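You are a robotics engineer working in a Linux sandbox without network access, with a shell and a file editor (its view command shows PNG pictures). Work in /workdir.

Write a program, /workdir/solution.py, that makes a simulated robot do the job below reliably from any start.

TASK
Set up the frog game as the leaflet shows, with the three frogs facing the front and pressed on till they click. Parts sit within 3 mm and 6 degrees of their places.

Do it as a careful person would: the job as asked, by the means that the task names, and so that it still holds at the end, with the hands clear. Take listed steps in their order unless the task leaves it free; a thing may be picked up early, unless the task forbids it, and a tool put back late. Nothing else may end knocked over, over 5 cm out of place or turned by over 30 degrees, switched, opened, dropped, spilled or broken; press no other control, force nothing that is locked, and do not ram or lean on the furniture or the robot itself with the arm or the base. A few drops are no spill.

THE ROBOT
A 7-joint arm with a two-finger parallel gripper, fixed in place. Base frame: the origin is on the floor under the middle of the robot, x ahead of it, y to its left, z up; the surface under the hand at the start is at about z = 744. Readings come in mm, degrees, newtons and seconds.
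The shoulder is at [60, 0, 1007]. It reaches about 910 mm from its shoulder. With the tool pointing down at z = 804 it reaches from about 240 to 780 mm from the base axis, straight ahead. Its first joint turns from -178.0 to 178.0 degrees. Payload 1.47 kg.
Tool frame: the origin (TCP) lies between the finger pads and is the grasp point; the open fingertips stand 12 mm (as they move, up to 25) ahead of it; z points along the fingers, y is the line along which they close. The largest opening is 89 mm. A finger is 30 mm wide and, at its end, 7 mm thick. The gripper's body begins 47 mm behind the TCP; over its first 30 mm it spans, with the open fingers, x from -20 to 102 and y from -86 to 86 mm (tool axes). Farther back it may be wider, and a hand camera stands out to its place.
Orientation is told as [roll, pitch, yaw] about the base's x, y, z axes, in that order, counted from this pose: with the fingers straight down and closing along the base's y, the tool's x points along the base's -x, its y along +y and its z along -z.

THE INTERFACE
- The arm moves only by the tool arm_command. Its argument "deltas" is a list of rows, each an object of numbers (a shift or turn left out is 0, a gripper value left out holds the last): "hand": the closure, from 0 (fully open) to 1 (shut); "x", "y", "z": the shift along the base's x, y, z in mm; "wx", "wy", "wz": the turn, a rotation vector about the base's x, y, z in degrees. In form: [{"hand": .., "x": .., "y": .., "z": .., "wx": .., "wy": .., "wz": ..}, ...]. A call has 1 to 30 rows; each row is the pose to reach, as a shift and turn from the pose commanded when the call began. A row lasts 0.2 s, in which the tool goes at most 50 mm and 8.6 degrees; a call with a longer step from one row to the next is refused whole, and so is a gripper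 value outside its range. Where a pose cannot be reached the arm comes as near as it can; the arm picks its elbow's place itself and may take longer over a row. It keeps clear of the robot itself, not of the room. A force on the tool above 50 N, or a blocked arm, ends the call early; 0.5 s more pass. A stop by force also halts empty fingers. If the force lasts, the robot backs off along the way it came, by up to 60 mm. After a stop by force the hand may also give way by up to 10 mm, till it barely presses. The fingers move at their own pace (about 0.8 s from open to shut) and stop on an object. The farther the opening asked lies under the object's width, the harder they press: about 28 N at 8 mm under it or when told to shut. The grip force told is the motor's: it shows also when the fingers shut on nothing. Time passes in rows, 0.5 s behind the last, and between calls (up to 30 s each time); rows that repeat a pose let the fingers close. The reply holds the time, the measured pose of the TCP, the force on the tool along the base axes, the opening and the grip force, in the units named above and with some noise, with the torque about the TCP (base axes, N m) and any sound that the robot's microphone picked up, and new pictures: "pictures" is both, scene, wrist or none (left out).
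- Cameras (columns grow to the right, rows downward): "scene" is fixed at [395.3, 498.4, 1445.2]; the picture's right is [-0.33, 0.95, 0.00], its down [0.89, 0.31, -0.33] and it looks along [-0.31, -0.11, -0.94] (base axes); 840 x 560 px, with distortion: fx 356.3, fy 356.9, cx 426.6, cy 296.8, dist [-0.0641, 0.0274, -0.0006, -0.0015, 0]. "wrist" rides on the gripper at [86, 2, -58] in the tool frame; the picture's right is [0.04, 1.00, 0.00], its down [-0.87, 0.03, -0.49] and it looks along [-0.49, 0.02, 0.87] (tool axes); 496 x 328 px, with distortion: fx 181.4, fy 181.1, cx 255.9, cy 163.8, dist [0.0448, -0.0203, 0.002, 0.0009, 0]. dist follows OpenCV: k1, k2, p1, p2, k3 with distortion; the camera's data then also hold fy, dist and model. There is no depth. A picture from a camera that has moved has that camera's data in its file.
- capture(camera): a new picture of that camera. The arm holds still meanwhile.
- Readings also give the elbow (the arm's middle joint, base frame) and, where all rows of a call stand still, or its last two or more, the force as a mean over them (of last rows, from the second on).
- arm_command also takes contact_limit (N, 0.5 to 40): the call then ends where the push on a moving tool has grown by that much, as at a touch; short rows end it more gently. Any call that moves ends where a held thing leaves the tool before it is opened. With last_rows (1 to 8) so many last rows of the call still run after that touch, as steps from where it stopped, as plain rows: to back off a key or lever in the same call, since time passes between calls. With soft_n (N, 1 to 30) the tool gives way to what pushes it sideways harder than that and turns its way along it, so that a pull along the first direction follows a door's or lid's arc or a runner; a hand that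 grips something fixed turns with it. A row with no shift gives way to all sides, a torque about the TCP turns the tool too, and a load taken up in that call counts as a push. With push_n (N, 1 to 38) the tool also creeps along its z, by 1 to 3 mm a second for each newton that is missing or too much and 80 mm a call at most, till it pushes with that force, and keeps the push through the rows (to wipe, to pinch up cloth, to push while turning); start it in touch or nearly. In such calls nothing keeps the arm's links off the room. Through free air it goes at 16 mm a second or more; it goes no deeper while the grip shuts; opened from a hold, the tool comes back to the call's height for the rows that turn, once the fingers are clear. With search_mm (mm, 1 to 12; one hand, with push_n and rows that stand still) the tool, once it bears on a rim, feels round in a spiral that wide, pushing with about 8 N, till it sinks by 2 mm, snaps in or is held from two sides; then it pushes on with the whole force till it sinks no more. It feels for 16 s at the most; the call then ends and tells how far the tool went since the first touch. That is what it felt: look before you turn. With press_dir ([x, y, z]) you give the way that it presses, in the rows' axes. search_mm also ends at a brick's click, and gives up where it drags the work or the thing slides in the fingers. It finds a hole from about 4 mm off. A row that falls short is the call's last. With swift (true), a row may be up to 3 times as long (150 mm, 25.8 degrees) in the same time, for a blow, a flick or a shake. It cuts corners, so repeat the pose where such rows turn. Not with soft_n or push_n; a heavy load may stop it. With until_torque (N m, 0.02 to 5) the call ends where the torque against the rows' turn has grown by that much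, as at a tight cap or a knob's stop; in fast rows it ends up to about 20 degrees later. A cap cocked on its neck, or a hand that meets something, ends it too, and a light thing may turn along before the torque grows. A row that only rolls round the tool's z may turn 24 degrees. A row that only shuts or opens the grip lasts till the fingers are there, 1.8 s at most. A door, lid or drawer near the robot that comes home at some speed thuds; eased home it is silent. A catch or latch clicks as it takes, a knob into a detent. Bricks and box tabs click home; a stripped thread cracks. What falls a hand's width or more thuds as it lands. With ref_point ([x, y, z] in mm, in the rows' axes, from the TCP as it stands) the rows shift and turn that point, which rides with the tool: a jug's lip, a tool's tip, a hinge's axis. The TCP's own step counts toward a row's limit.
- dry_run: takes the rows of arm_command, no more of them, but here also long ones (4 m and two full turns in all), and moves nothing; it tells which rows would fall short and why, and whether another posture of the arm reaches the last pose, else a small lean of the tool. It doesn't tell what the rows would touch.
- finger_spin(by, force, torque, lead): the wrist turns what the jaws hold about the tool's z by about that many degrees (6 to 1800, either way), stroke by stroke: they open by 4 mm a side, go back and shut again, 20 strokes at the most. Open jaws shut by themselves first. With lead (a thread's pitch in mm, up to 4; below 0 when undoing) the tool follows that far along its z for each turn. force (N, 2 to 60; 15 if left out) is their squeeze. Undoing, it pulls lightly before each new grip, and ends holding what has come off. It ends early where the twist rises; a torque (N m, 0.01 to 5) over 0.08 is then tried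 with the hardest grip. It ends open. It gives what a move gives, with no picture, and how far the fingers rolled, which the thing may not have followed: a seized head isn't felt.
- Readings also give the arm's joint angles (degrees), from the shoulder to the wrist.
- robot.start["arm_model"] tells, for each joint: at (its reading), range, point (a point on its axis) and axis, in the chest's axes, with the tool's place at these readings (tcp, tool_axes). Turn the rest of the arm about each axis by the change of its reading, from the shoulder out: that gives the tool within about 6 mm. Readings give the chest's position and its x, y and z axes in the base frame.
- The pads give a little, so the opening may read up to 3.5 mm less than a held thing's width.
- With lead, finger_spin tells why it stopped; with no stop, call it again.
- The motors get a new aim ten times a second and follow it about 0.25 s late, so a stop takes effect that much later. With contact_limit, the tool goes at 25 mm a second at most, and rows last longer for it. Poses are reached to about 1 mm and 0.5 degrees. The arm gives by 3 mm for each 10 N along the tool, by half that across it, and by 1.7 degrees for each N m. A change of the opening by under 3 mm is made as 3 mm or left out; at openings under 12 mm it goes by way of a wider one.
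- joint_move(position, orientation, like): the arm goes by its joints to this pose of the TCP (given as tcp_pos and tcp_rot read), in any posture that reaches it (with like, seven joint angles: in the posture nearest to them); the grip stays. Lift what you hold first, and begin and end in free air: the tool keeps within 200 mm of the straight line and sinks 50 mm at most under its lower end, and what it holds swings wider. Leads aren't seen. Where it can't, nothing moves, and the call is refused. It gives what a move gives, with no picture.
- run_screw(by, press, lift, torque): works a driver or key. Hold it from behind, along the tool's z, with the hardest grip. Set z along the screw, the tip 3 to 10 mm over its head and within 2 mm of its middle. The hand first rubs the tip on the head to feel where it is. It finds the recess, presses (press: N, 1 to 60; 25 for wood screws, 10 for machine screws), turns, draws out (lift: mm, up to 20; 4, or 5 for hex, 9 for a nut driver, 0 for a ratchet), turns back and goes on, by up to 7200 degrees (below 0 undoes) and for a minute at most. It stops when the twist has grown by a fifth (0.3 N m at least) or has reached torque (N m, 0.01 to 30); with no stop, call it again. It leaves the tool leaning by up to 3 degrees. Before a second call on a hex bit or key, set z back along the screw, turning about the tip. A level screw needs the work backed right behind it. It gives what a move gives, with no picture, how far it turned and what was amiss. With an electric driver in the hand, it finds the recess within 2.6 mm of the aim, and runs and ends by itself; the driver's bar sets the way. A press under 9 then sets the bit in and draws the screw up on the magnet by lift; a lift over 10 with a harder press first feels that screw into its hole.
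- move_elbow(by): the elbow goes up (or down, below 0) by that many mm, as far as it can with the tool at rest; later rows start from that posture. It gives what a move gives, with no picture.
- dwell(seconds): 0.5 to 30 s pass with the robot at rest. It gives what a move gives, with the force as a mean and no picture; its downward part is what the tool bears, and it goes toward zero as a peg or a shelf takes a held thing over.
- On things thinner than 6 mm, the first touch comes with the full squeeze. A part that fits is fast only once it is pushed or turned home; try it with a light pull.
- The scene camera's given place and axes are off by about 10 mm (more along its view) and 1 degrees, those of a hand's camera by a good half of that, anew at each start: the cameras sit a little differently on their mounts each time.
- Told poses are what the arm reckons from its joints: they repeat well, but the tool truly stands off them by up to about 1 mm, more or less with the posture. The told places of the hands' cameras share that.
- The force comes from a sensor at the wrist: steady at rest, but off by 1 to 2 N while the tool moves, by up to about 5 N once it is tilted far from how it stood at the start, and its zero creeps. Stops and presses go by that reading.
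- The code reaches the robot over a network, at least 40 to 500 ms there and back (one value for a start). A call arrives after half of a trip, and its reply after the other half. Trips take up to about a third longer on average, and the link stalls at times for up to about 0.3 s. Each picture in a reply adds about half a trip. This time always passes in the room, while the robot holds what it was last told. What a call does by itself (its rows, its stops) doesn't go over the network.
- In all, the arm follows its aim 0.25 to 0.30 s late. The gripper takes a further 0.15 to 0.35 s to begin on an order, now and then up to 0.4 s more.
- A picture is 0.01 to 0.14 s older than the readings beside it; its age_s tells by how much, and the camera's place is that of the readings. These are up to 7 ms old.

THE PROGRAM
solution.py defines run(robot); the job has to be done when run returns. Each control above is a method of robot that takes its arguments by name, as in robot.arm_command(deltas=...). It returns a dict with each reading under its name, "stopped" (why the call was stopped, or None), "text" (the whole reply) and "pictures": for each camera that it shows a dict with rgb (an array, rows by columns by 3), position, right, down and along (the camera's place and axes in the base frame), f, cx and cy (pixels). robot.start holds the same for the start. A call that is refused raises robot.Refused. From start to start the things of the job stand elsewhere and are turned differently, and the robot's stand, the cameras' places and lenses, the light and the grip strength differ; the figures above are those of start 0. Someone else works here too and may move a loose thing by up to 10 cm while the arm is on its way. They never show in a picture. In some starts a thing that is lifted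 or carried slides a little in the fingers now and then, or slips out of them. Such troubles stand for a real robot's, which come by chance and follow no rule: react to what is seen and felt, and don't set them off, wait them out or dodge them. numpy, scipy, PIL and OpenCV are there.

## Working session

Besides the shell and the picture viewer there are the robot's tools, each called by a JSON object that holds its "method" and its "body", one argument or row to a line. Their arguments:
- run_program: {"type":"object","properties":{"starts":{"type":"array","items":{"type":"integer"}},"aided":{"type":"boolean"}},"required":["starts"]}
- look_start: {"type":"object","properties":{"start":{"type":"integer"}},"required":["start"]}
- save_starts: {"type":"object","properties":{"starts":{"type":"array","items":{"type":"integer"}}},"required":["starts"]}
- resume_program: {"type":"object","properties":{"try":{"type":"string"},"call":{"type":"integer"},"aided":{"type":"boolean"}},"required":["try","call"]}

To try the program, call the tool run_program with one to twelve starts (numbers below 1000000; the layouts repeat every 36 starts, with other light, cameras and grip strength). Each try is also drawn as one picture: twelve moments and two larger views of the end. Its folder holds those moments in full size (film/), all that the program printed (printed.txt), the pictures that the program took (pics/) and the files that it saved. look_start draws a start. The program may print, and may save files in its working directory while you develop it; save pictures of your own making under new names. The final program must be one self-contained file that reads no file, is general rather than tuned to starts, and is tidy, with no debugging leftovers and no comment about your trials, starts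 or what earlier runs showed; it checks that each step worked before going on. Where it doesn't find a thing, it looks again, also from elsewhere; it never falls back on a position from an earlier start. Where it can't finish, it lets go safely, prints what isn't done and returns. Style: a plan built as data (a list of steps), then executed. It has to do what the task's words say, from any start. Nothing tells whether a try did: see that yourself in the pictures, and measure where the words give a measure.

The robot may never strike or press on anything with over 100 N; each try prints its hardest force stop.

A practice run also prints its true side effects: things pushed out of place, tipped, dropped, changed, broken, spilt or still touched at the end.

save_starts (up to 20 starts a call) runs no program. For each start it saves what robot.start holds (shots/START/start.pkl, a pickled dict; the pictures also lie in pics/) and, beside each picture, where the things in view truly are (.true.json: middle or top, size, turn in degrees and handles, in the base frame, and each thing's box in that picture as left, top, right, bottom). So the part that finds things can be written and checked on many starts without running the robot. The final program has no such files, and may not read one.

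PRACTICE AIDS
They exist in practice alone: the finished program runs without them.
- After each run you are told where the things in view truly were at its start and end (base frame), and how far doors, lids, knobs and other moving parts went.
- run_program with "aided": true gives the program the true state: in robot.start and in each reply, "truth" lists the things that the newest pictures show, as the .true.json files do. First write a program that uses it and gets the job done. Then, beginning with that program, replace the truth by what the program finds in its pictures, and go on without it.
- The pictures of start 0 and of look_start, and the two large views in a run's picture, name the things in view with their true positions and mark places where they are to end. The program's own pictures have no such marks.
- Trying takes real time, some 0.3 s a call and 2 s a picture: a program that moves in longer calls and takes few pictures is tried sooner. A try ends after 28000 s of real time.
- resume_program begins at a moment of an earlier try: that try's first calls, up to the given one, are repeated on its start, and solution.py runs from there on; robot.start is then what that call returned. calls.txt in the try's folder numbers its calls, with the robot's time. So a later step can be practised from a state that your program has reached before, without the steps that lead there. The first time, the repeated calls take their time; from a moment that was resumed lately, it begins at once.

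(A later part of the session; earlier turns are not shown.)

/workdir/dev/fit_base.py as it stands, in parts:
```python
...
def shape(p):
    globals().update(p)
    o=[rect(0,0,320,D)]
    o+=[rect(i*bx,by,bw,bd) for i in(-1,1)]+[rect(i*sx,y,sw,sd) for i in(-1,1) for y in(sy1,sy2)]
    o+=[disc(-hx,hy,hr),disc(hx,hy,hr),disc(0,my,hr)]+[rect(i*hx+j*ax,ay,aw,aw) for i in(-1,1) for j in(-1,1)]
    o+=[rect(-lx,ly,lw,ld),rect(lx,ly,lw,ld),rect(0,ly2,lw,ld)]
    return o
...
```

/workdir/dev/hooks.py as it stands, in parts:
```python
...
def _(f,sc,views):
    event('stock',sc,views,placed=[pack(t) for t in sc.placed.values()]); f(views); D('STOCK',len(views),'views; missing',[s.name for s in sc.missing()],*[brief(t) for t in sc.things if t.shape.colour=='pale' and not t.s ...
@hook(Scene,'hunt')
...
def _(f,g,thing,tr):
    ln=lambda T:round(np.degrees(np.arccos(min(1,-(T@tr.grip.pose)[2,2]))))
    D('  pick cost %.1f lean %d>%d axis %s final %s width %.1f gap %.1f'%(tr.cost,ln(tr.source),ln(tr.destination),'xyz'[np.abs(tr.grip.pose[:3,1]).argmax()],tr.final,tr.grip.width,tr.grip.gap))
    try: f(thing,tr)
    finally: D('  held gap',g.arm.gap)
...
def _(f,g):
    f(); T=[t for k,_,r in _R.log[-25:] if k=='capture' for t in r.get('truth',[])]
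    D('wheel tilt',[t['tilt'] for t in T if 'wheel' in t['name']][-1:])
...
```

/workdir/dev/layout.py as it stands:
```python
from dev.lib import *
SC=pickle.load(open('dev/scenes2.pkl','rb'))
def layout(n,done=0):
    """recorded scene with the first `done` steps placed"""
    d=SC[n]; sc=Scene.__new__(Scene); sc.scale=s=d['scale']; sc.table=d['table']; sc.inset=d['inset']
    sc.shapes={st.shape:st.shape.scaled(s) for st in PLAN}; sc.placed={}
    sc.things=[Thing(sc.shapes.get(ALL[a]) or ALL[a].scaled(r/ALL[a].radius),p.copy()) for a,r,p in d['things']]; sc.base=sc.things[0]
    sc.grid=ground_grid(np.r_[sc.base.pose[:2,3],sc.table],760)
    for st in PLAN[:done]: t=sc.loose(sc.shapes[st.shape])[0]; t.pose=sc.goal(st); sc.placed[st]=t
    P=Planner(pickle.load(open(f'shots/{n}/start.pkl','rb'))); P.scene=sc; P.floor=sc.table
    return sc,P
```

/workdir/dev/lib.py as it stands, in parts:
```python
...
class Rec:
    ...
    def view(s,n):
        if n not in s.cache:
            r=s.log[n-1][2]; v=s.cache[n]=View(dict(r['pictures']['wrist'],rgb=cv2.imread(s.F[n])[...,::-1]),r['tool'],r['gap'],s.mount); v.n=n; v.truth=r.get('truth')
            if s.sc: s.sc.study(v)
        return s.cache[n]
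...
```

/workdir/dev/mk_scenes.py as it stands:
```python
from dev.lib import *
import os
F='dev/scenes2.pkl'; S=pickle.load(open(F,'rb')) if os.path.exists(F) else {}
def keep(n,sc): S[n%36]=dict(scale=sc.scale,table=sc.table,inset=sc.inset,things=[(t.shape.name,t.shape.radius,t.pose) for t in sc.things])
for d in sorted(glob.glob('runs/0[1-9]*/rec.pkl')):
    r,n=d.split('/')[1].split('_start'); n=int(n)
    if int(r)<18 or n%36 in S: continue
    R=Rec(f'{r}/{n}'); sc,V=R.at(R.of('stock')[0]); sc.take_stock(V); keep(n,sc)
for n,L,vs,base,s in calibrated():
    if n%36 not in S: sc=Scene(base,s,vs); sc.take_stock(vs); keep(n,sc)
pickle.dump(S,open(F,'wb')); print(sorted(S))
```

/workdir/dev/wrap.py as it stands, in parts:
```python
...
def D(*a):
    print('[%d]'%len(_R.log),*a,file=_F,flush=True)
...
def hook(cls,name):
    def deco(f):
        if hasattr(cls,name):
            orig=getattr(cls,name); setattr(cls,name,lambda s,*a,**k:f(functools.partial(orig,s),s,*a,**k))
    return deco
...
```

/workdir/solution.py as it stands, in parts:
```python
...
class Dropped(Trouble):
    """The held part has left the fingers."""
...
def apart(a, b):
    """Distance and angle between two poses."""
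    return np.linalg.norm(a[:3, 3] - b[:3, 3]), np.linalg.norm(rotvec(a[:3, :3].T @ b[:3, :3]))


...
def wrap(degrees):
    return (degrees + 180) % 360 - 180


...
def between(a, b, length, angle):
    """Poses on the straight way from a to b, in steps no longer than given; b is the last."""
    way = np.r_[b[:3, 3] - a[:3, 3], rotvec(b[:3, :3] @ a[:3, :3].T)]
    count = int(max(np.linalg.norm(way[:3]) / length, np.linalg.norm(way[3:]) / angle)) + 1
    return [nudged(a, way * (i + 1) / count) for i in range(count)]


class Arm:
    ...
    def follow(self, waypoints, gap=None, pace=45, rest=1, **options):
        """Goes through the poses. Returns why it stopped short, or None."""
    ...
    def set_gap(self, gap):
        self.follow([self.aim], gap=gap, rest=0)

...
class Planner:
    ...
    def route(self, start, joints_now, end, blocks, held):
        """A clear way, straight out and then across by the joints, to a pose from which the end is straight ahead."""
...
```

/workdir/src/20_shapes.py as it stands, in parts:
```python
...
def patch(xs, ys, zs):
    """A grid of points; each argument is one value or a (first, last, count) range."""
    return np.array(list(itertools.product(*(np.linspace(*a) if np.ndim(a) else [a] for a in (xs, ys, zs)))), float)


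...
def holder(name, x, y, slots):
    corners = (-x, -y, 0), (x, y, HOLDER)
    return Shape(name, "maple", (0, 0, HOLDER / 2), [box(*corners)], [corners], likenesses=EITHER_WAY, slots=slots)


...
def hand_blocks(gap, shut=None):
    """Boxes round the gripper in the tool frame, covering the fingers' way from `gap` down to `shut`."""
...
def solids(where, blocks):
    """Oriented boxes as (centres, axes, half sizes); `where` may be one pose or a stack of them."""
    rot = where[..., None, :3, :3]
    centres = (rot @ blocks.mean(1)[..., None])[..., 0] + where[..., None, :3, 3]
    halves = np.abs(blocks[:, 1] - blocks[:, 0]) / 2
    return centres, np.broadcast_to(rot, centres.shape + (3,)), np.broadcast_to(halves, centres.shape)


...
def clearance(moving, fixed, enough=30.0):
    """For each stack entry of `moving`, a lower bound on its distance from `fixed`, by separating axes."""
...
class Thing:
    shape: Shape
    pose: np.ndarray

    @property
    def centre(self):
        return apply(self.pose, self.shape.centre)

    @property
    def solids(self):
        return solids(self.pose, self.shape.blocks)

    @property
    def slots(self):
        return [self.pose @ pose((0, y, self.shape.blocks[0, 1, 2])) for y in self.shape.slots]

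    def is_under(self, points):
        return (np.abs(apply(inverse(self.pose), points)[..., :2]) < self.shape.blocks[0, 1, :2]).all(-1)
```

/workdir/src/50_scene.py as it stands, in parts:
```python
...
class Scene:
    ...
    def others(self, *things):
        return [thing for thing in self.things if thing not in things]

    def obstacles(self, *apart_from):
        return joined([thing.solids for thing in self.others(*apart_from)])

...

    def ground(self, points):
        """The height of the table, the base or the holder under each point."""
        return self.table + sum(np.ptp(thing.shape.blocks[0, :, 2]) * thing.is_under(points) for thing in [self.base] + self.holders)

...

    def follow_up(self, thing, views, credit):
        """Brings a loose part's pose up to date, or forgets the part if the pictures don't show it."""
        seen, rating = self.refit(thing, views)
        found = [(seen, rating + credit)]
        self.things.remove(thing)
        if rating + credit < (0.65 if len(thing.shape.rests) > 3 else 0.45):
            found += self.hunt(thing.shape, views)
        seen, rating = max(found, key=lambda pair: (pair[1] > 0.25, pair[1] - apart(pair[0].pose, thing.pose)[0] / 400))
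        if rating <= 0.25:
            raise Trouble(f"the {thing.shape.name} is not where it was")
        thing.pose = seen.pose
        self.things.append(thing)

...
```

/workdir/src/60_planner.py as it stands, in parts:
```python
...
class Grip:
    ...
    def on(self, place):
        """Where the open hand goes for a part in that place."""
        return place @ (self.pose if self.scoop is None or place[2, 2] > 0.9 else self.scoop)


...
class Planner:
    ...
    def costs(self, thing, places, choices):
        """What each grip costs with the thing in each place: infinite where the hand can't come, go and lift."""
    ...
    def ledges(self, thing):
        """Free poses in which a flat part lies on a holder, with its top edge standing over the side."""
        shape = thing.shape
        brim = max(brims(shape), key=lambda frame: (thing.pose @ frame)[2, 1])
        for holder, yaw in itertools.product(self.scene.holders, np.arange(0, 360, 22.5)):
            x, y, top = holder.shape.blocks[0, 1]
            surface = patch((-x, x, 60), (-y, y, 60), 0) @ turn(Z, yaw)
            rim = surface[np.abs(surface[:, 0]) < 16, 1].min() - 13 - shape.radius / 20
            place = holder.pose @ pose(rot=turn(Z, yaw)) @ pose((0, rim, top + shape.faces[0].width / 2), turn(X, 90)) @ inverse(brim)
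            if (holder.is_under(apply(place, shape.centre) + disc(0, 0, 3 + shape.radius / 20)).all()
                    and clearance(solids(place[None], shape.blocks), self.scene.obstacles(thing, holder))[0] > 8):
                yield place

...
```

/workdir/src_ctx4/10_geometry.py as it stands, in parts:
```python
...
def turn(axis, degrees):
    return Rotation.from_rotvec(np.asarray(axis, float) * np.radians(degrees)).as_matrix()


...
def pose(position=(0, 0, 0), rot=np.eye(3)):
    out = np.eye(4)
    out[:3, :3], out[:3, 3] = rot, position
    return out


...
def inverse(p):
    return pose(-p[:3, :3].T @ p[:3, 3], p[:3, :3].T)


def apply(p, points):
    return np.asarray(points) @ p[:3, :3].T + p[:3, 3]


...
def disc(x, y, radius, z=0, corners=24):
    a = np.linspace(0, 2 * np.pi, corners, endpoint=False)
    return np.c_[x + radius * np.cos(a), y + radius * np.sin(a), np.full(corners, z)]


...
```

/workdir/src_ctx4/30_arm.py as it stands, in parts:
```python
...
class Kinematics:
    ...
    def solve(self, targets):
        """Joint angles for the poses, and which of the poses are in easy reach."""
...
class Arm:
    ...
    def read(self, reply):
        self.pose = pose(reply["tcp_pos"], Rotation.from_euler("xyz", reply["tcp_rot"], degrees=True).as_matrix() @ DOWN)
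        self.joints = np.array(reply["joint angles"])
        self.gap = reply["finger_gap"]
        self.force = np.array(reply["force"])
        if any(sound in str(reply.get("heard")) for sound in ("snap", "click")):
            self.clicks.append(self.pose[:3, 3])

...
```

```bash
cd /workdir && cat > /tmp/p.py <<'E'
from dev.ed import sub
sub('src/60_planner.py',
('''        for holder, yaw in itertools.product(self.scene.holders, np.arange(0, 360, 22.5)):
            x, y, top = holder.shape.blocks[0, 1]
            surface = patch((-x, x, 60), (-y, y, 60), 0) @ turn(Z, yaw)
            rim = surface[np.abs(surface[:, 0]) < 16, 1].min() - 13 - shape.radius / 20
            place = holder.pose @ pose(rot=turn(Z, yaw)) @ pose((0, rim, top + shape.faces[0].width / 2), turn(X, 90)) @ inverse(brim)
            if (holder.is_under(apply(place, shape.centre) + disc(0, 0, 3 + shape.radius / 20)).all()
                    and clearance(solids(place[None], shape.blocks), self.scene.obstacles(thing, holder))[0] > 8):
''','''        for block, yaw, aside in itertools.product(self.scene.blocks, np.arange(0, 360, 22.5), range(-125, 126, 25)):
            x, y, top = block.shape.blocks[0, 1]
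            surface = patch((-x, x, 60), (-y, y, 60), 0) @ turn(Z, yaw)
            rim = surface[np.abs(surface[:, 0] - aside) < 16, 1].min(initial=999) - 13 - shape.radius / 20
            place = block.pose @ pose(rot=turn(Z, yaw)) @ pose((aside, rim, top + shape.faces[0].width / 2), turn(X, 90)) @ inverse(brim)
            if (block.is_under(apply(place, shape.centre) + disc(0, 0, 4 + shape.radius / 16)).all()
                    and clearance(solids(place[None], shape.blocks), self.scene.obstacles(thing, block))[0] > 8):
'''),("lies on a holder, with its top","lies on a holder or the base, with its top"))
sub('src/50_scene.py',
('''    def ground(self, points):''','''    @property
    def platforms(self):
        return [self.base] + self.holders

    def ground(self, points):'''),('for thing in [self.base] + self.holders)','for thing in self.platforms)'))
s=open('src/60_planner.py').read().replace('self.scene.blocks','self.scene.platforms').replace('for block, yaw','for platform, yaw').replace('block.shape','platform.shape').replace('block.pose','platform.pose').replace('block.is_under','platform.is_under').replace('(thing, block)','(thing, platform)')
open('src/60_planner.py','w').write(s)
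sub('src/20_shapes.py',('''    return np.array(list(itertools.product(*(np.linspace(*a) if np.ndim(a) else [a] for a in (xs, ys, zs)))), float)''',
'''    return np.stack(np.meshgrid(*(np.linspace(*a) if np.ndim(a) else float(a) for a in (xs, ys, zs))), -1).reshape(-1, 3)'''))
sub('dev/t_ledge.py',("; break\n","""
                if not f(P.costs(t,[t.pose],G)).any():
                  for g in G[1:8:2]+G[9::2]:
                    tool=g.on(t.pose); q,ok=P.kinematics.solve([tool]); B=hand_blocks(g.gap,g.width-2); s+='\\n     %d r%d '%(ok[0],np.hypot(tool[0,3]-60,tool[1,3]))
                    for o in sc.others(t):
                        c=np.array([clearance(solids(tool[None],B[i:i+1]),o.solids)[0] for i in range(len(B))])
                        if c.min()<2: s+=' %s b%d %.0f'%(o.shape.name,c.argmin(),c.min())
                break
"""))
E
python3 -c "exec(open('/tmp/p.py').read())"; sed -i 's/G\[1:8:2\]+G\[9::2\]/G[1:4:2]+G[-3::2]/' dev/t_ledge.py; python3 -m dev.t_ledge 0 | cut -c1-150
```

```text
0 | 15x 6yS (5s) | inf [clear 15 src 0/16 ledge 1111111111111111 scoop 0000001111111110]
     0 r912 
     0 r912 
     0 r964 
     0 r964  (2s) | inf [clear 9 src 0/16 ledge 1101111111111111 scoop 0000000000011111]
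     0 r929 
     0 r929 
     0 r854 
     0 r854  (5s)
2 | 14x 6yS (5s) | 13x 6yS (4s) | inf [clear 12 src 0/16 ledge 11111111111111 scoop 00001110111111]
     0 r761 
     0 r761 
     0 r779  board holder b1 -9
     0 r779  board holder b6 -9 (4s)
5 | 13x 6yS (5s) | inf [clear 16 src 0/16 ledge 111111111111111111111 scoop 000000011111111110000]
     0 r792 
     0 r792 
     0 r959 
     0 r959  (3s) | inf [clear 30 src 0/16 ledge 111111111111111 scoop 000000000000111]
     0 r967 
     0 r967 
     0 r944 
     0 r944  (4s)
7 | 14x 6yS (5s) | inf [clear 30 src 0/16 ledge 11111111111111111111111111111111111111111 scoop 00000100000000011111000111111111111111100]
     0 r876  side board b15 -28
     0 r876 
     0 r749 
     0 r749  (4s) | 14x 7yS (5s)
11 | inf [clear 6 src 0/20 ledge 11001110011111111111111111111111111111 scoop 00111111100111111111000000000000111111]
     1 r458  base b15 -5 gold ring b5 -4
     1 r458  gold ring b0 -4
     1 r459  base b15 -34 gold ring b5 -4
     1 r459  base b4 -5 gold ring b0 -4 (6s) | inf [clear 30 src 0/16 ledge 11111111111111111111111111111 scoop 00000000000101111111111100000]
     0 r943 
     0 r943 
     0 r1060 
     0 r1060  (3s) | 14x 7yS (4s)
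14 | 15x 6yS (5s) | 14x 6yS (4s) | 16x 7yS (4s)
21 | inf [clear 7 src 0/20 ledge 110111110111111111111111111110111111111111 scoop 000111111001111111111000000000000000100000]
     0 r518  base b3 -24
     0 r518  base b8 -24
     1 r521  base b3 -24
     1 r521  base b8 -24 (6s) | inf [clear 9 src 0/16 ledge 1111111111111111111111111111111111111 scoop 0000000000000001001111111110000000000]
     0 r800  leaflet b1 -0
     0 r800  leaflet b15 -48
     0 r934 
     0 r934  (3s) | 14x 8yS (4s)
27 | 13x 6yS (6s) | inf [clear 10 src 0/16 ledge 11111111111111111111111111111111111111111111 scoop 00000000000000011110011111111111111000000000]
     0 r942 
     0 r942 
     0 r820  leaflet b15 -14
     0 r820  (4s) | 15x 7yS (4s)
34 | 14x 6yS (5s) | 12x 6yS (2s) | 15x 7yS (4s)
```

```bash
cd /workdir && cat > dev/drops.py <<'E'
# forced drops for testing recovery (dev only)
DROP=Counter(DROP)
@hook(Game,'go')
def _(f,g,target,*a):
    if g.held and DROP[g.held.shape.name]>0 and g.origin.final:
        DROP[g.held.shape.name]-=1
        rng=np.random.default_rng(int(_R.start['pictures']['wrist']['rgb'].sum())+len(_R.log))
        way,app=g.planner.route(g.arm.aim,g.arm.joints,target,hand_blocks(g.arm.gap),g.held)
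        P=[g.arm.aim]
        for p in way+app: P+=between(P[-1],p,20,8) if sum(apart(P[-1],p))>1 else []
        k=rng.integers(1,len(P)); g.arm.follow(P[:k+1]); g.arm.set_gap(g.arm.gap+10); g.arm.follow([g.arm.aim]); D('FORCED DROP',g.held.shape.name,k,len(P))
        raise Dropped('forced')
    return f(target,*a)
E
python3 - <<'E'
from dev.ed import sub
sub('dev/hooks.py',
("t.shape.colour=='pale' and not t.shape.faces]","t.shape.name!='base' and not t.shape.faces]"),
("'xyz'[np.abs(tr.grip.pose[:3,1]).argmax()],tr.final","'xyz'[np.abs(tr.grip.pose[:3,1]).argmax()]+'SCOOP'*(tr.grip.scoop is not None),tr.final"),
("-(T@tr.grip.pose)[2,2]","-tr.grip.on(T)[2,2]"),
("    f(); T=[t for k,_,r in _R.log[-25:]","    f(); T=[t for k,_,r in _R.log[-25:]"))
E
cat > build.sh <<'E'
#!/bin/sh
# build.sh [dev [extra python for the hooks]]
cd /workdir; cat src/*.py > solution.py
if [ "$1" = dev ]; then { echo "HOOKS=r'''"; cat dev/hooks.py; echo "DROP=[]"; echo "$2"; cat dev/drops.py; echo "'''"; cat dev/wrap.py; } >> solution.py; fi
python3 -c "exec(open('solution.py').read())" && wc -l solution.py
E
./build.sh dev "DROP=['arch','back board','side board']; MAXT=12; MAXCALLS=420; ATTEMPTS=3
def execute(game,plan): return [s for s in plan if s in (PLAN[4],PLAN[5],PLAN[10],PLAN[11]) and not attempt(game,s)]"
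```

```text
1748 solution.py
```

{"method": "run_program", "body": {
  "starts": [112,117,118,121,123,124],
  "aided": true
}}

```text
start 112: the program ran to its end; ended at 843 s after 328 calls; force stops 0; side effects: none; picture: runs/019_start112/film.png
truly, at the start (base frame, mm): yellow back board middle [45.0, 592.0, 805.0], turned -147.0 degrees; blue side board middle [16.0, 639.0, 786.0], turned 33.0 degrees; blue side board middle [-14.0, 686.0, 786.0], turned 33.0 degrees; red paddle wheel middle [438.0, 109.0, 751.0], turned -84.0 degrees; white arch middle [395.0, 225.0, 773.0], turned 93.0 degrees; white arch middle [441.0, 228.0, 773.0], turned 93.0 degrees; gold throwing ring middle [563.0, 296.0, 742.0], turned 68.0 degrees; gold throwing ring middle [112.0, 361.0, 742.0], turned 81.0 degrees; silver throwing ring middle [584.0, 117.0, 742.0], turned 37.0 degrees; silver throwing ring middle [516.0, 237.0, 742.0], turned 21.0 degrees; large gold frog middle [409.0, 358.0, 760.0], turned 155.0 degrees; small green frog middle [486.0, 289.0, 760.0], turned -67.0 degrees; small green frog middle [659.0, 327.0, 760.0], turned -37.0 degrees; arch holder middle [418.0, 227.0, 747.0], turned -86.0 degrees
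truly, at the end (base frame, mm): yellow back board middle [306.0, 537.0, 852.0], turned -48.0 degrees; blue side board middle [148.0, 583.0, 833.0], turned 42.0 degrees; blue side board middle [-14.0, 686.0, 786.0], turned 33.0 degrees; red paddle wheel middle [438.0, 109.0, 751.0], turned -84.0 degrees; white arch middle [359.0, 334.0, 767.0], turned -45.0 degrees; white arch middle [440.0, 228.0, 773.0], turned 93.0 degrees; gold throwing ring middle [563.0, 296.0, 742.0], turned 68.0 degrees; gold throwing ring middle [112.0, 361.0, 742.0], turned 81.0 degrees; silver throwing ring middle [584.0, 117.0, 742.0], turned 37.0 degrees; silver throwing ring middle [516.0, 237.0, 742.0], turned 21.0 degrees; large gold frog middle [409.0, 358.0, 760.0], turned 155.0 degrees; small green frog middle [486.0, 289.0, 760.0], turned -67.0 degrees; small green frog middle [659.0, 327.0, 760.0], turned -37.0 degrees; frog game base middle [233.0, 472.0, 788.0], turned -48.0 degrees; slotted board holder middle [14.0, 638.0, 747.0], turned -57.0 degrees
arch on the left: forced
arch on the left: the arch is not where it was
arch on the left: the arch is not where it was
arch on the right: the arch is not where it was
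arch on the right: the arch is not where it was
arch on the right: the arch is not where it was
back board: forced
side board on the left: forced
Not done: arch on the left, arch on the right

start 117: the program ran to its end; ended at 647 s after 251 calls; force stops 0; side effects: none; picture: runs/019_start117/film.png
truly, at the start (base frame, mm): yellow back board middle [147.0, 559.0, 810.0], turned -138.0 degrees; blue side board middle [111.0, 603.0, 790.0], turned 42.0 degrees; blue side board middle [72.0, 646.0, 790.0], turned 42.0 degrees; red paddle wheel middle [682.0, 49.0, 754.0], turned 32.0 degrees; white arch middle [558.0, 190.0, 777.0], turned 96.0 degrees; white arch middle [605.0, 195.0, 777.0], turned 96.0 degrees; gold throwing ring middle [459.0, 130.0, 745.0], turned -94.0 degrees; gold throwing ring middle [668.0, 252.0, 745.0], turned -172.0 degrees; silver throwing ring middle [528.0, 66.0, 745.0], turned -123.0 degrees; silver throwing ring middle [462.0, 180.0, 745.0], turned -139.0 degrees; large gold frog middle [544.0, 338.0, 762.0], turned -179.0 degrees; small green frog middle [664.0, 318.0, 764.0], turned -25.0 degrees; small green frog middle [721.0, 149.0, 757.0], turned -9.0 degrees
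truly, at the end (base frame, mm): yellow back board middle [411.0, 510.0, 860.0], turned -43.0 degrees; blue side board middle [111.0, 603.0, 790.0], turned 42.0 degrees; blue side board middle [244.0, 542.0, 840.0], turned 47.0 degrees; red paddle wheel middle [682.0, 49.0, 754.0], turned 32.0 degrees; white arch middle [381.0, 367.0, 826.0], turned -43.0 degrees; white arch middle [271.0, 467.0, 826.0], turned 137.0 degrees; gold throwing ring middle [459.0, 130.0, 745.0], turned -94.0 degrees; gold throwing ring middle [668.0, 252.0, 745.0], turned -172.0 degrees; silver throwing ring middle [528.0, 66.0, 745.0], turned -123.0 degrees; silver throwing ring middle [462.0, 180.0, 745.0], turned -139.0 degrees; large gold frog middle [544.0, 338.0, 762.0], turned -179.0 degrees; small green frog middle [664.0, 318.0, 764.0], turned -25.0 degrees; small green frog middle [721.0, 149.0, 757.0], turned -9.0 degrees; frog game base middle [343.0, 436.0, 793.0], turned -43.0 degrees; arch holder middle [580.0, 192.0, 750.0], turned -83.0 degrees
arch on the left: forced
arch on the right: the fingers did not get hold of the arch
back board: forced
back board: the back board is not where it was
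side board on the left: forced
The game is set up.

start 118: the program ran to its end; ended at 706 s after 272 calls; force stops 0; side effects: none; picture: runs/019_start118/film.png
truly, at the start (base frame, mm): yellow back board middle [59.0, 613.0, 819.0], turned -138.0 degrees; blue side board middle [21.0, 657.0, 799.0], turned 42.0 degrees; blue side board middle [-18.0, 700.0, 799.0], turned 42.0 degrees; red paddle wheel middle [253.0, 292.0, 763.0], turned -110.0 degrees; white arch middle [522.0, 217.0, 786.0], turned 151.0 degrees; white arch middle [545.0, 259.0, 786.0], turned 151.0 degrees; gold throwing ring middle [379.0, 200.0, 754.0], turned -167.0 degrees; gold throwing ring middle [581.0, 149.0, 754.0], turned 131.0 degrees; silver throwing ring middle [445.0, 250.0, 754.0], turned 58.0 degrees; silver throwing ring middle [581.0, 401.0, 754.0], turned 50.0 degrees; large gold frog middle [484.0, 353.0, 780.0], turned -61.0 degrees; small green frog middle [661.0, 370.0, 773.0], turned -75.0 degrees; small green frog middle [729.0, 339.0, 766.0], turned 11.0 degrees; arch holder middle [533.0, 238.0, 759.0], turned -29.0 degrees; frog game base middle [294.0, 468.0, 802.0], turned -27.0 degrees
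truly, at the end (base frame, mm): yellow back board middle [341.0, 559.0, 869.0], turned -27.0 degrees; blue side board middle [170.0, 546.0, 849.0], turned 63.0 degrees; blue side board middle [-18.0, 700.0, 799.0], turned 42.0 degrees; red paddle wheel middle [253.0, 292.0, 763.0], turned -110.0 degrees; white arch middle [599.0, 517.0, 780.0], turned -137.0 degrees; white arch middle [350.0, 412.0, 835.0], turned 153.0 degrees; gold throwing ring middle [379.0, 200.0, 754.0], turned -167.0 degrees; gold throwing ring middle [581.0, 149.0, 754.0], turned 131.0 degrees; silver throwing ring middle [445.0, 250.0, 754.0], turned 58.0 degrees; silver throwing ring middle [581.0, 401.0, 754.0], turned 50.0 degrees; large gold frog middle [484.0, 353.0, 780.0], turned -61.0 degrees; small green frog middle [661.0, 370.0, 773.0], turned -75.0 degrees; small green frog middle [729.0, 339.0, 766.0], turned 11.0 degrees; frog game base middle [294.0, 468.0, 802.0], turned -27.0 degrees; arch holder middle [533.0, 238.0, 759.0], turned -29.0 degrees
arch on the left: forced
arch on the left: the arch is not where it was
arch on the left: the arch is not where it was
arch on the right: the arch is not where it was
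back board: forced
side board on the left: forced
Not done: arch on the left

start 121: the program ran to its end; ended at 474 s after 194 calls; force stops 0; side effects: none; picture: runs/019_start121/film.png
truly, at the start (base frame, mm): yellow back board middle [217.0, 589.0, 818.0], turned -126.0 degrees; blue side board middle [173.0, 623.0, 799.0], turned 54.0 degrees; blue side board middle [128.0, 656.0, 799.0], turned 54.0 degrees; red paddle wheel middle [504.0, 113.0, 764.0], turned -60.0 degrees; white arch middle [583.0, 110.0, 786.0], turned 146.0 degrees; white arch middle [609.0, 148.0, 786.0], turned 146.0 degrees; gold throwing ring middle [642.0, 229.0, 755.0], turned -58.0 degrees; gold throwing ring middle [715.0, 81.0, 755.0], turned -41.0 degrees; silver throwing ring middle [304.0, 276.0, 755.0], turned -45.0 degrees; silver throwing ring middle [414.0, 162.0, 755.0], turned 12.0 degrees; large gold frog middle [584.0, 285.0, 771.0], turned 31.0 degrees; small green frog middle [636.0, 331.0, 773.0], turned -39.0 degrees; small green frog middle [749.0, 218.0, 767.0], turned 95.0 degrees; frog game base middle [406.0, 415.0, 801.0], turned -44.0 degrees
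truly, at the end (base frame, mm): yellow back board middle [248.0, 612.0, 773.0], turned -122.0 degrees; blue side board middle [313.0, 521.0, 847.0], turned 46.0 degrees; blue side board middle [281.0, 555.0, 800.0], turned 52.0 degrees; red paddle wheel middle [504.0, 113.0, 764.0], turned -60.0 degrees; white arch middle [442.0, 347.0, 834.0], turned 136.0 degrees; white arch middle [337.0, 448.0, 834.0], turned -44.0 degrees; gold throwing ring middle [642.0, 229.0, 755.0], turned -58.0 degrees; gold throwing ring middle [715.0, 81.0, 755.0], turned -41.0 degrees; silver throwing ring middle [304.0, 276.0, 755.0], turned -45.0 degrees; silver throwing ring middle [414.0, 162.0, 755.0], turned 12.0 degrees; large gold frog middle [584.0, 285.0, 771.0], turned 31.0 degrees; small green frog middle [636.0, 331.0, 773.0], turned -39.0 degrees; small green frog middle [749.0, 218.0, 767.0], turned 95.0 degrees; frog game base middle [406.0, 415.0, 801.0], turned -44.0 degrees; slotted board holder middle [172.0, 622.0, 760.0], turned -36.0 degrees
arch on the left: forced
back board: forced
back board: the fingers can't get at the back board
back board: the fingers can't get at the back board
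side board on the left: forced
Not done: back board

start 123: the program ran to its end; ended at 703 s after 248 calls; force stops 0; side effects: none; picture: runs/019_start123/film.png
truly, at the start (base frame, mm): yellow back board middle [421.0, 514.0, 805.0], turned 172.0 degrees; blue side board middle [431.0, 569.0, 786.0], turned -8.0 degrees; blue side board middle [438.0, 624.0, 786.0], turned -8.0 degrees; red paddle wheel middle [421.0, 34.0, 751.0], turned 80.0 degrees; white arch middle [468.0, -133.0, 773.0], turned 121.0 degrees; white arch middle [508.0, -109.0, 773.0], turned 121.0 degrees; gold throwing ring middle [342.0, 175.0, 742.0], turned -134.0 degrees; gold throwing ring middle [387.0, -238.0, 742.0], turned -151.0 degrees; silver throwing ring middle [372.0, -71.0, 742.0], turned 151.0 degrees; silver throwing ring middle [658.0, -207.0, 742.0], turned 84.0 degrees; large gold frog middle [534.0, 32.0, 760.0], turned -98.0 degrees; small green frog middle [580.0, -32.0, 754.0], turned 129.0 degrees; small green frog middle [726.0, -99.0, 754.0], turned -52.0 degrees; frog game base middle [491.0, 256.0, 788.0], turned -87.0 degrees; arch holder middle [488.0, -121.0, 747.0], turned -59.0 degrees
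truly, at the end (base frame, mm): yellow back board middle [589.0, 261.0, 853.0], turned -87.0 degrees; blue side board middle [496.0, 397.0, 834.0], turned 3.0 degrees; blue side board middle [476.0, 417.0, 780.0], turned 3.0 degrees; red paddle wheel middle [415.0, 34.0, 751.0], turned 88.0 degrees; white arch middle [474.0, 58.0, 767.0], turned 2.0 degrees; white arch middle [464.0, 327.0, 821.0], turned -87.0 degrees; gold throwing ring middle [530.0, -263.0, 742.0], turned 31.0 degrees; gold throwing ring middle [387.0, -238.0, 742.0], turned -151.0 degrees; silver throwing ring middle [372.0, -71.0, 742.0], turned 151.0 degrees; silver throwing ring middle [658.0, -207.0, 742.0], turned 84.0 degrees; large gold frog middle [534.0, 32.0, 760.0], turned -98.0 degrees; small green frog middle [580.0, -32.0, 754.0], turned 129.0 degrees; small green frog middle [726.0, -99.0, 754.0], turned -52.0 degrees; frog game base middle [491.0, 256.0, 788.0], turned -87.0 degrees; leaflet middle [796.0, 208.0, 877.0], turned -87.0 degrees
arch on the left: forced
arch on the right: the fingers can't get at the arch
arch on the right: the fingers can't get at the arch
arch on the right: the fingers can't get at the arch
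back board: forced
side board on the left: forced
side board on the left: it slipped out of the fingers
Not done: arch on the right

start 124: the program ran to its end; ended at 558 s after 208 calls; force stops 0; side effects: none; picture: runs/019_start124/film.png
truly, at the start (base frame, mm): yellow back board middle [285.0, 515.0, 817.0], turned -130.0 degrees; blue side board middle [244.0, 552.0, 797.0], turned 50.0 degrees; blue side board middle [201.0, 588.0, 797.0], turned 50.0 degrees; red paddle wheel middle [668.0, 65.0, 762.0], turned -146.0 degrees; white arch middle [525.0, -40.0, 784.0], turned 138.0 degrees; white arch middle [556.0, -6.0, 784.0], turned 138.0 degrees; gold throwing ring middle [744.0, 64.0, 754.0], turned 103.0 degrees; gold throwing ring middle [325.0, 152.0, 754.0], turned 154.0 degrees; silver throwing ring middle [582.0, 119.0, 754.0], turned 133.0 degrees; silver throwing ring middle [387.0, 17.0, 754.0], turned -139.0 degrees; large gold frog middle [672.0, 192.0, 769.0], turned -60.0 degrees; small green frog middle [688.0, 15.0, 772.0], turned -74.0 degrees; small green frog middle [749.0, -3.0, 765.0], turned -97.0 degrees; frog game base middle [410.0, 276.0, 800.0], turned -32.0 degrees; arch holder middle [541.0, -23.0, 758.0], turned -42.0 degrees
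truly, at the end (base frame, mm): yellow back board middle [463.0, 359.0, 865.0], turned 148.0 degrees; blue side board middle [297.0, 360.0, 846.0], turned 58.0 degrees; blue side board middle [165.0, 348.0, 753.0], turned 69.0 degrees; red paddle wheel middle [668.0, 65.0, 762.0], turned -146.0 degrees; white arch middle [458.0, 217.0, 833.0], turned 148.0 degrees; white arch middle [336.0, 294.0, 833.0], turned 148.0 degrees; gold throwing ring middle [744.0, 64.0, 754.0], turned 103.0 degrees; gold throwing ring middle [325.0, 152.0, 754.0], turned 154.0 degrees; silver throwing ring middle [582.0, 119.0, 754.0], turned 133.0 degrees; silver throwing ring middle [387.0, 17.0, 754.0], turned -139.0 degrees; large gold frog middle [672.0, 192.0, 769.0], turned -60.0 degrees; small green frog middle [688.0, 15.0, 772.0], turned -74.0 degrees; small green frog middle [749.0, -3.0, 765.0], turned -97.0 degrees; frog game base middle [410.0, 276.0, 800.0], turned -32.0 degrees; arch holder middle [541.0, -23.0, 758.0], turned -42.0 degrees; leaflet middle [707.0, 415.0, 890.0], turned -46.0 degrees
arch on the left: forced
back board: forced
side board on the left: forced
The game is set up.
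```

```bash
cd /workdir; for s in 112 117 118 121 123 124; do echo "## $s"; grep -E "FORCED|TROUBLE|pick cost|held gap|hunt |FEEL|HOLD|SEARCH|NOWAY" runs/019_start$s/dev.txt | grep -vE "held gap (7|8)\.|sank and|pick cost [0-4]\." | sed -E 's/ +/ /g; s/ \| .*//; s/ width.*//' | cut -c1-120 | uniq -f1 | head -24; done
```

```text
## 112
[49] FORCED DROP arch 23 37
[49] TROUBLE forced
[55] hunt arch [287. 145. 761.] yaw-78 up[-0.7 0.5 -0.5] 0.48 <err [-151. -87.3] top-4.1 y0.0 t120/0>
[59] hunt arch [396. 225. 779.] yaw94 up 0.19
[59] TROUBLE in recover the arch is not where it was
[89] hunt arch [ 53. 932. 741.] yaw-150 up[-0. -1. 0.] 0.60 <err [-305.5 602.6] top-54.6 y0.0 t90/176>
[93] hunt arch [256. 871. 847.] yaw147 up[ 0.1 0.7 -0.7] 0.55 <err [-102.6 533.6] top69.2 y0.0 t136/176>
[98] hunt arch [ 44. 713. 815.] yaw-165 up[-0.9 0.1 -0.4] 0.19
[98] TROUBLE the arch is not where it was
[129] hunt arch [ 18. 477. 823.] yaw146 up[-0.7 0.4 -0.6] 0.23
[129] TROUBLE the arch is not where it was
[160] hunt arch [395. 226. 779.] yaw94 up 0.17
[160] TROUBLE the arch is not where it was
[193] hunt arch [-17. 511. 807.] yaw-60 up[-0. -0.9 -0.4] 0.29
[197] hunt arch [395. 226. 779.] yaw94 up 0.00
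[197] TROUBLE the arch is not where it was
[228] hunt arch [396. 226. 779.] yaw94 up 0.16
[228] TROUBLE the arch is not where it was
[242] FORCED DROP back board 24 27
[242] TROUBLE forced
[249] hunt back board [302. 539. 856.] yaw132 up 0.50 <err [-3.9 1.5] top0.6 y0.0 t4/0>
[287] FORCED DROP side board 17 20
[287] TROUBLE forced
[293] hunt side board [155. 590. 846.] yaw43 up 0.67 <err [0. 1.1] top1.1 y0.6 t0/0>
## 117
[51] FORCED DROP arch 8 37
[51] TROUBLE forced
[57] hunt arch [542. 218. 765.] yaw-148 up[-0. -1. 0.] 0.38 <err [ 3.4 -5. ] top-11.9 y0.0 t90/68>
[83] hunt arch [540. 219. 765.] yaw-151 up[-0. -1. 0.] 0.41 <err [ 1.9 -2.8] top-12.1 y0.0 t90/68>
[83] pick cost 13.9 lean 0>0 axis x final False
[90] held gap 81.3
[90] TROUBLE the fingers did not get hold of the arch
[95] hunt arch [537. 214. 763.] yaw38 up[0.2 0.9 0.4] 0.81 <err [ 4.5 -4.9] top-3.8 y0.0 t69/70>
[95] pick cost 11.8 lean 54>15 axis x final True
[101] held gap 67.2
[127] FORCED DROP back board 23 28
[127] TROUBLE forced
[133] hunt back board [965. 309. 825.] yaw11 up[-0.3 0.1 1. ] 0.64 <err [ 553.7 -200.5] top-22.8 y53.9 t16/0>
[139] hunt back board [147. 559. 814.] yaw42 up 0.00 
[139] TROUBLE in recover the back board is not where it was
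[171] hunt back board [147. 559. 814.] yaw42 up 0.00 
[171] TROUBLE the back board is not where it was
[213] FORCED DROP side board 17 23
[213] TROUBLE forced
[219] hunt side board [251. 549. 853.] yaw47 up 0.58 <err [-0.3 0.1] top-0.0 y0.4 t1/0>
## 118
[46] FORCED DROP arch 17 41
[46] TROUBLE forced
[52] hunt arch [524. 218. 793.] yaw152 up 0.12
[52] TROUBLE in recover the arch is not where it was
[82] hunt arch [-103. 540. 753.] yaw73 up[ 0. -1. 0.] 0.19
[82] TROUBLE the arch is not where it was
[113] hunt arch [523. 217. 793.] yaw151 up 0.14
[113] TROUBLE the arch is not where it was
[144] hunt arch [166. 339. 772.] yaw163 up[-0.3 0.8 0.5] 0.42 <err [-376.6 75.3] top-26.0 y0.0 t59/0>
[148] hunt arch [366. 361. 823.] yaw163 up[ 0. -1. 0.] 0.06
[148] TROUBLE the arch is not where it was
[214] FORCED DROP back board 26 27
[214] TROUBLE forced
[220] hunt back board [342. 558. 872.] yaw153 up 0.51 <err [ 1.2 -0.6] top0.1 y-0.3 t0/0>
[234] FORCED DROP side board 4 23
[234] TROUBLE forced
[240] hunt side board [ 45. 657. 811.] yaw44 up 0.45 <err [1.2 0.4] top-0.5 y-0.4 t0/0>
## 121
[6] NOWAY
[44] FORCED DROP arch 25 37
[44] TROUBLE forced
[50] hunt arch [381. 521. 822.] yaw-130 up[-0. -1. 0.] 0.55 <err [-1.4 2.8] top-12.3 y0.0 t90/77>
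[54] hunt arch [383. 513. 829.] yaw39 up[0. 1. 0.2] 0.73 <err [ 4.2 -5.4] top-0.9 y0.0 t79/77>
[58] pick cost 12.0 lean 64>15 axis x final True
[65] held gap 65.5
[117] FORCED DROP back board 14 26
[117] TROUBLE forced
[123] hunt back board [244. 614. 772.] yaw57 up[ 0. -1. -0.] 0.34 <err [-13.3 7.3] top0.5 y0.0 t92/90>
[131] TROUBLE the fingers can't get at the back board
[150] FORCED DROP side board 16 24
[150] TROUBLE forced
[156] hunt side board [288. 564. 800.] yaw52 up[0. 0.9 0.4] 0.69 <err [ 5.7 -4.8] top-1.8 y0.0 t65/61>
## 123
[51] FORCED DROP arch 20 46
[51] TROUBLE forced
[58] hunt arch [341. -82. 766.] yaw170 up[-0.6 0.8 0.1] 0.39 <err [-169. 19.3] top-14.2 y0.0 t82/0>
[62] hunt arch [402. 259. 741.] yaw-91 up[-0. 1. 0.] 0.42 <err [-71.5 200.1] top-55.8 y0.0 t90/173>
[63] TROUBLE in recover the hand was held up (out of reach)
[101] held gap 30.4
[114] TROUBLE the fingers can't get at the arch
[125] hunt arch [ 642. -290. 765.] yaw-135 up[-0.2 -1. -0.1] 0.64 <err [ 161.3 -341.4] top-23.8 y0.0 t98/173>
[125] TROUBLE the fingers can't get at the arch
[140] FORCED DROP back board 26 29
[140] TROUBLE forced
[146] hunt back board [420. 515. 808.] yaw172 up 0.05
[146] TROUBLE in recover the back board is not where it was
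[185] FORCED DROP side board 8 26
[185] TROUBLE forced
[191] hunt side board [479. 508. 773.] yaw0 up[ 0.4 -0. -0.9] 0.52 <err [ 12.9 -14.9] top-15.7 y0.0 t155/0>
[203] TROUBLE it slipped out of the fingers
[209] hunt side board [484. 396. 742.] yaw2 up[-0. 1. -0.] 0.67 <err [ -2.7 -30.3] top-77.5 y0.0 t90/10>
[213] hunt side board [489. 392. 742.] yaw2 up[-0. 1. -0.] 0.52 <err [ 2.5 -34.9] top-77.2 y0.0 t90/10>
[217] hunt side board [471. 522. 797.] yaw-5 up 0.51 <err [ 0.2 -0.5] top-0.3 y0.4 t1/0>
## 124
[56] FORCED DROP arch 29 40
[56] TROUBLE forced
[62] hunt arch [454. 34. 753.] yaw-30 up[-0. 1. -0.] 0.64 <err [-71.1 78.3] top-57.5 y0.0 t90/0>
[70] pick cost 14.0 lean 0>0 axis x final False
[76] held gap 65.6
[85] pick cost 6.2 lean 57>0 axis ySCOOP final True
[98] FEEL -4.8
[125] SEARCH [-0.7, 0.4, -0.8] F [-0.5, -0.2, 7.3]
[145] FORCED DROP back board 20 21
[145] TROUBLE forced
[151] hunt back board [462. 359. 868.] yaw148 up 0.61 <err [-0.8 -0.3] top-0.2 y-0.2 t0/0>
[164] FORCED DROP side board 17 28
[164] TROUBLE forced
[170] hunt side board [170. 358. 753.] yaw69 up[-0. -1. 0.] 0.88 <err [-6. 1.9] top1.2 y0.0 t90/90>
```

```bash
cd /workdir && cat > dev/show.py <<'E'
# python3 -m dev.show 019/112:55 ...  -> the views of the follow_up events
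from dev.lib import *
ims=[]
for a in sys.argv[1:]:
    r,n=a.split(':'); R=Rec(r); e=R.of('follow_up',int(n))[0]
    ims+=[cv2.putText(np.uint8(R.view(k).rgb[...,::-1]).copy(),a,(5,15),0,.5,(255,255,255)) for k in e['views'][:2]]
ims+=[0*ims[0]]*(-len(ims)%4)
cv2.imwrite('v/a.png',cv2.resize(np.vstack([np.hstack(ims[i:i+4]) for i in range(0,len(ims),4)]),None,fx=.8,fy=.8,interpolation=cv2.INTER_AREA))
E
python3 -m dev.show 019/112:55 019/118:52 019/117:133 019/123:146 019/121:123 019/123:58
```

```text
(no output)
```

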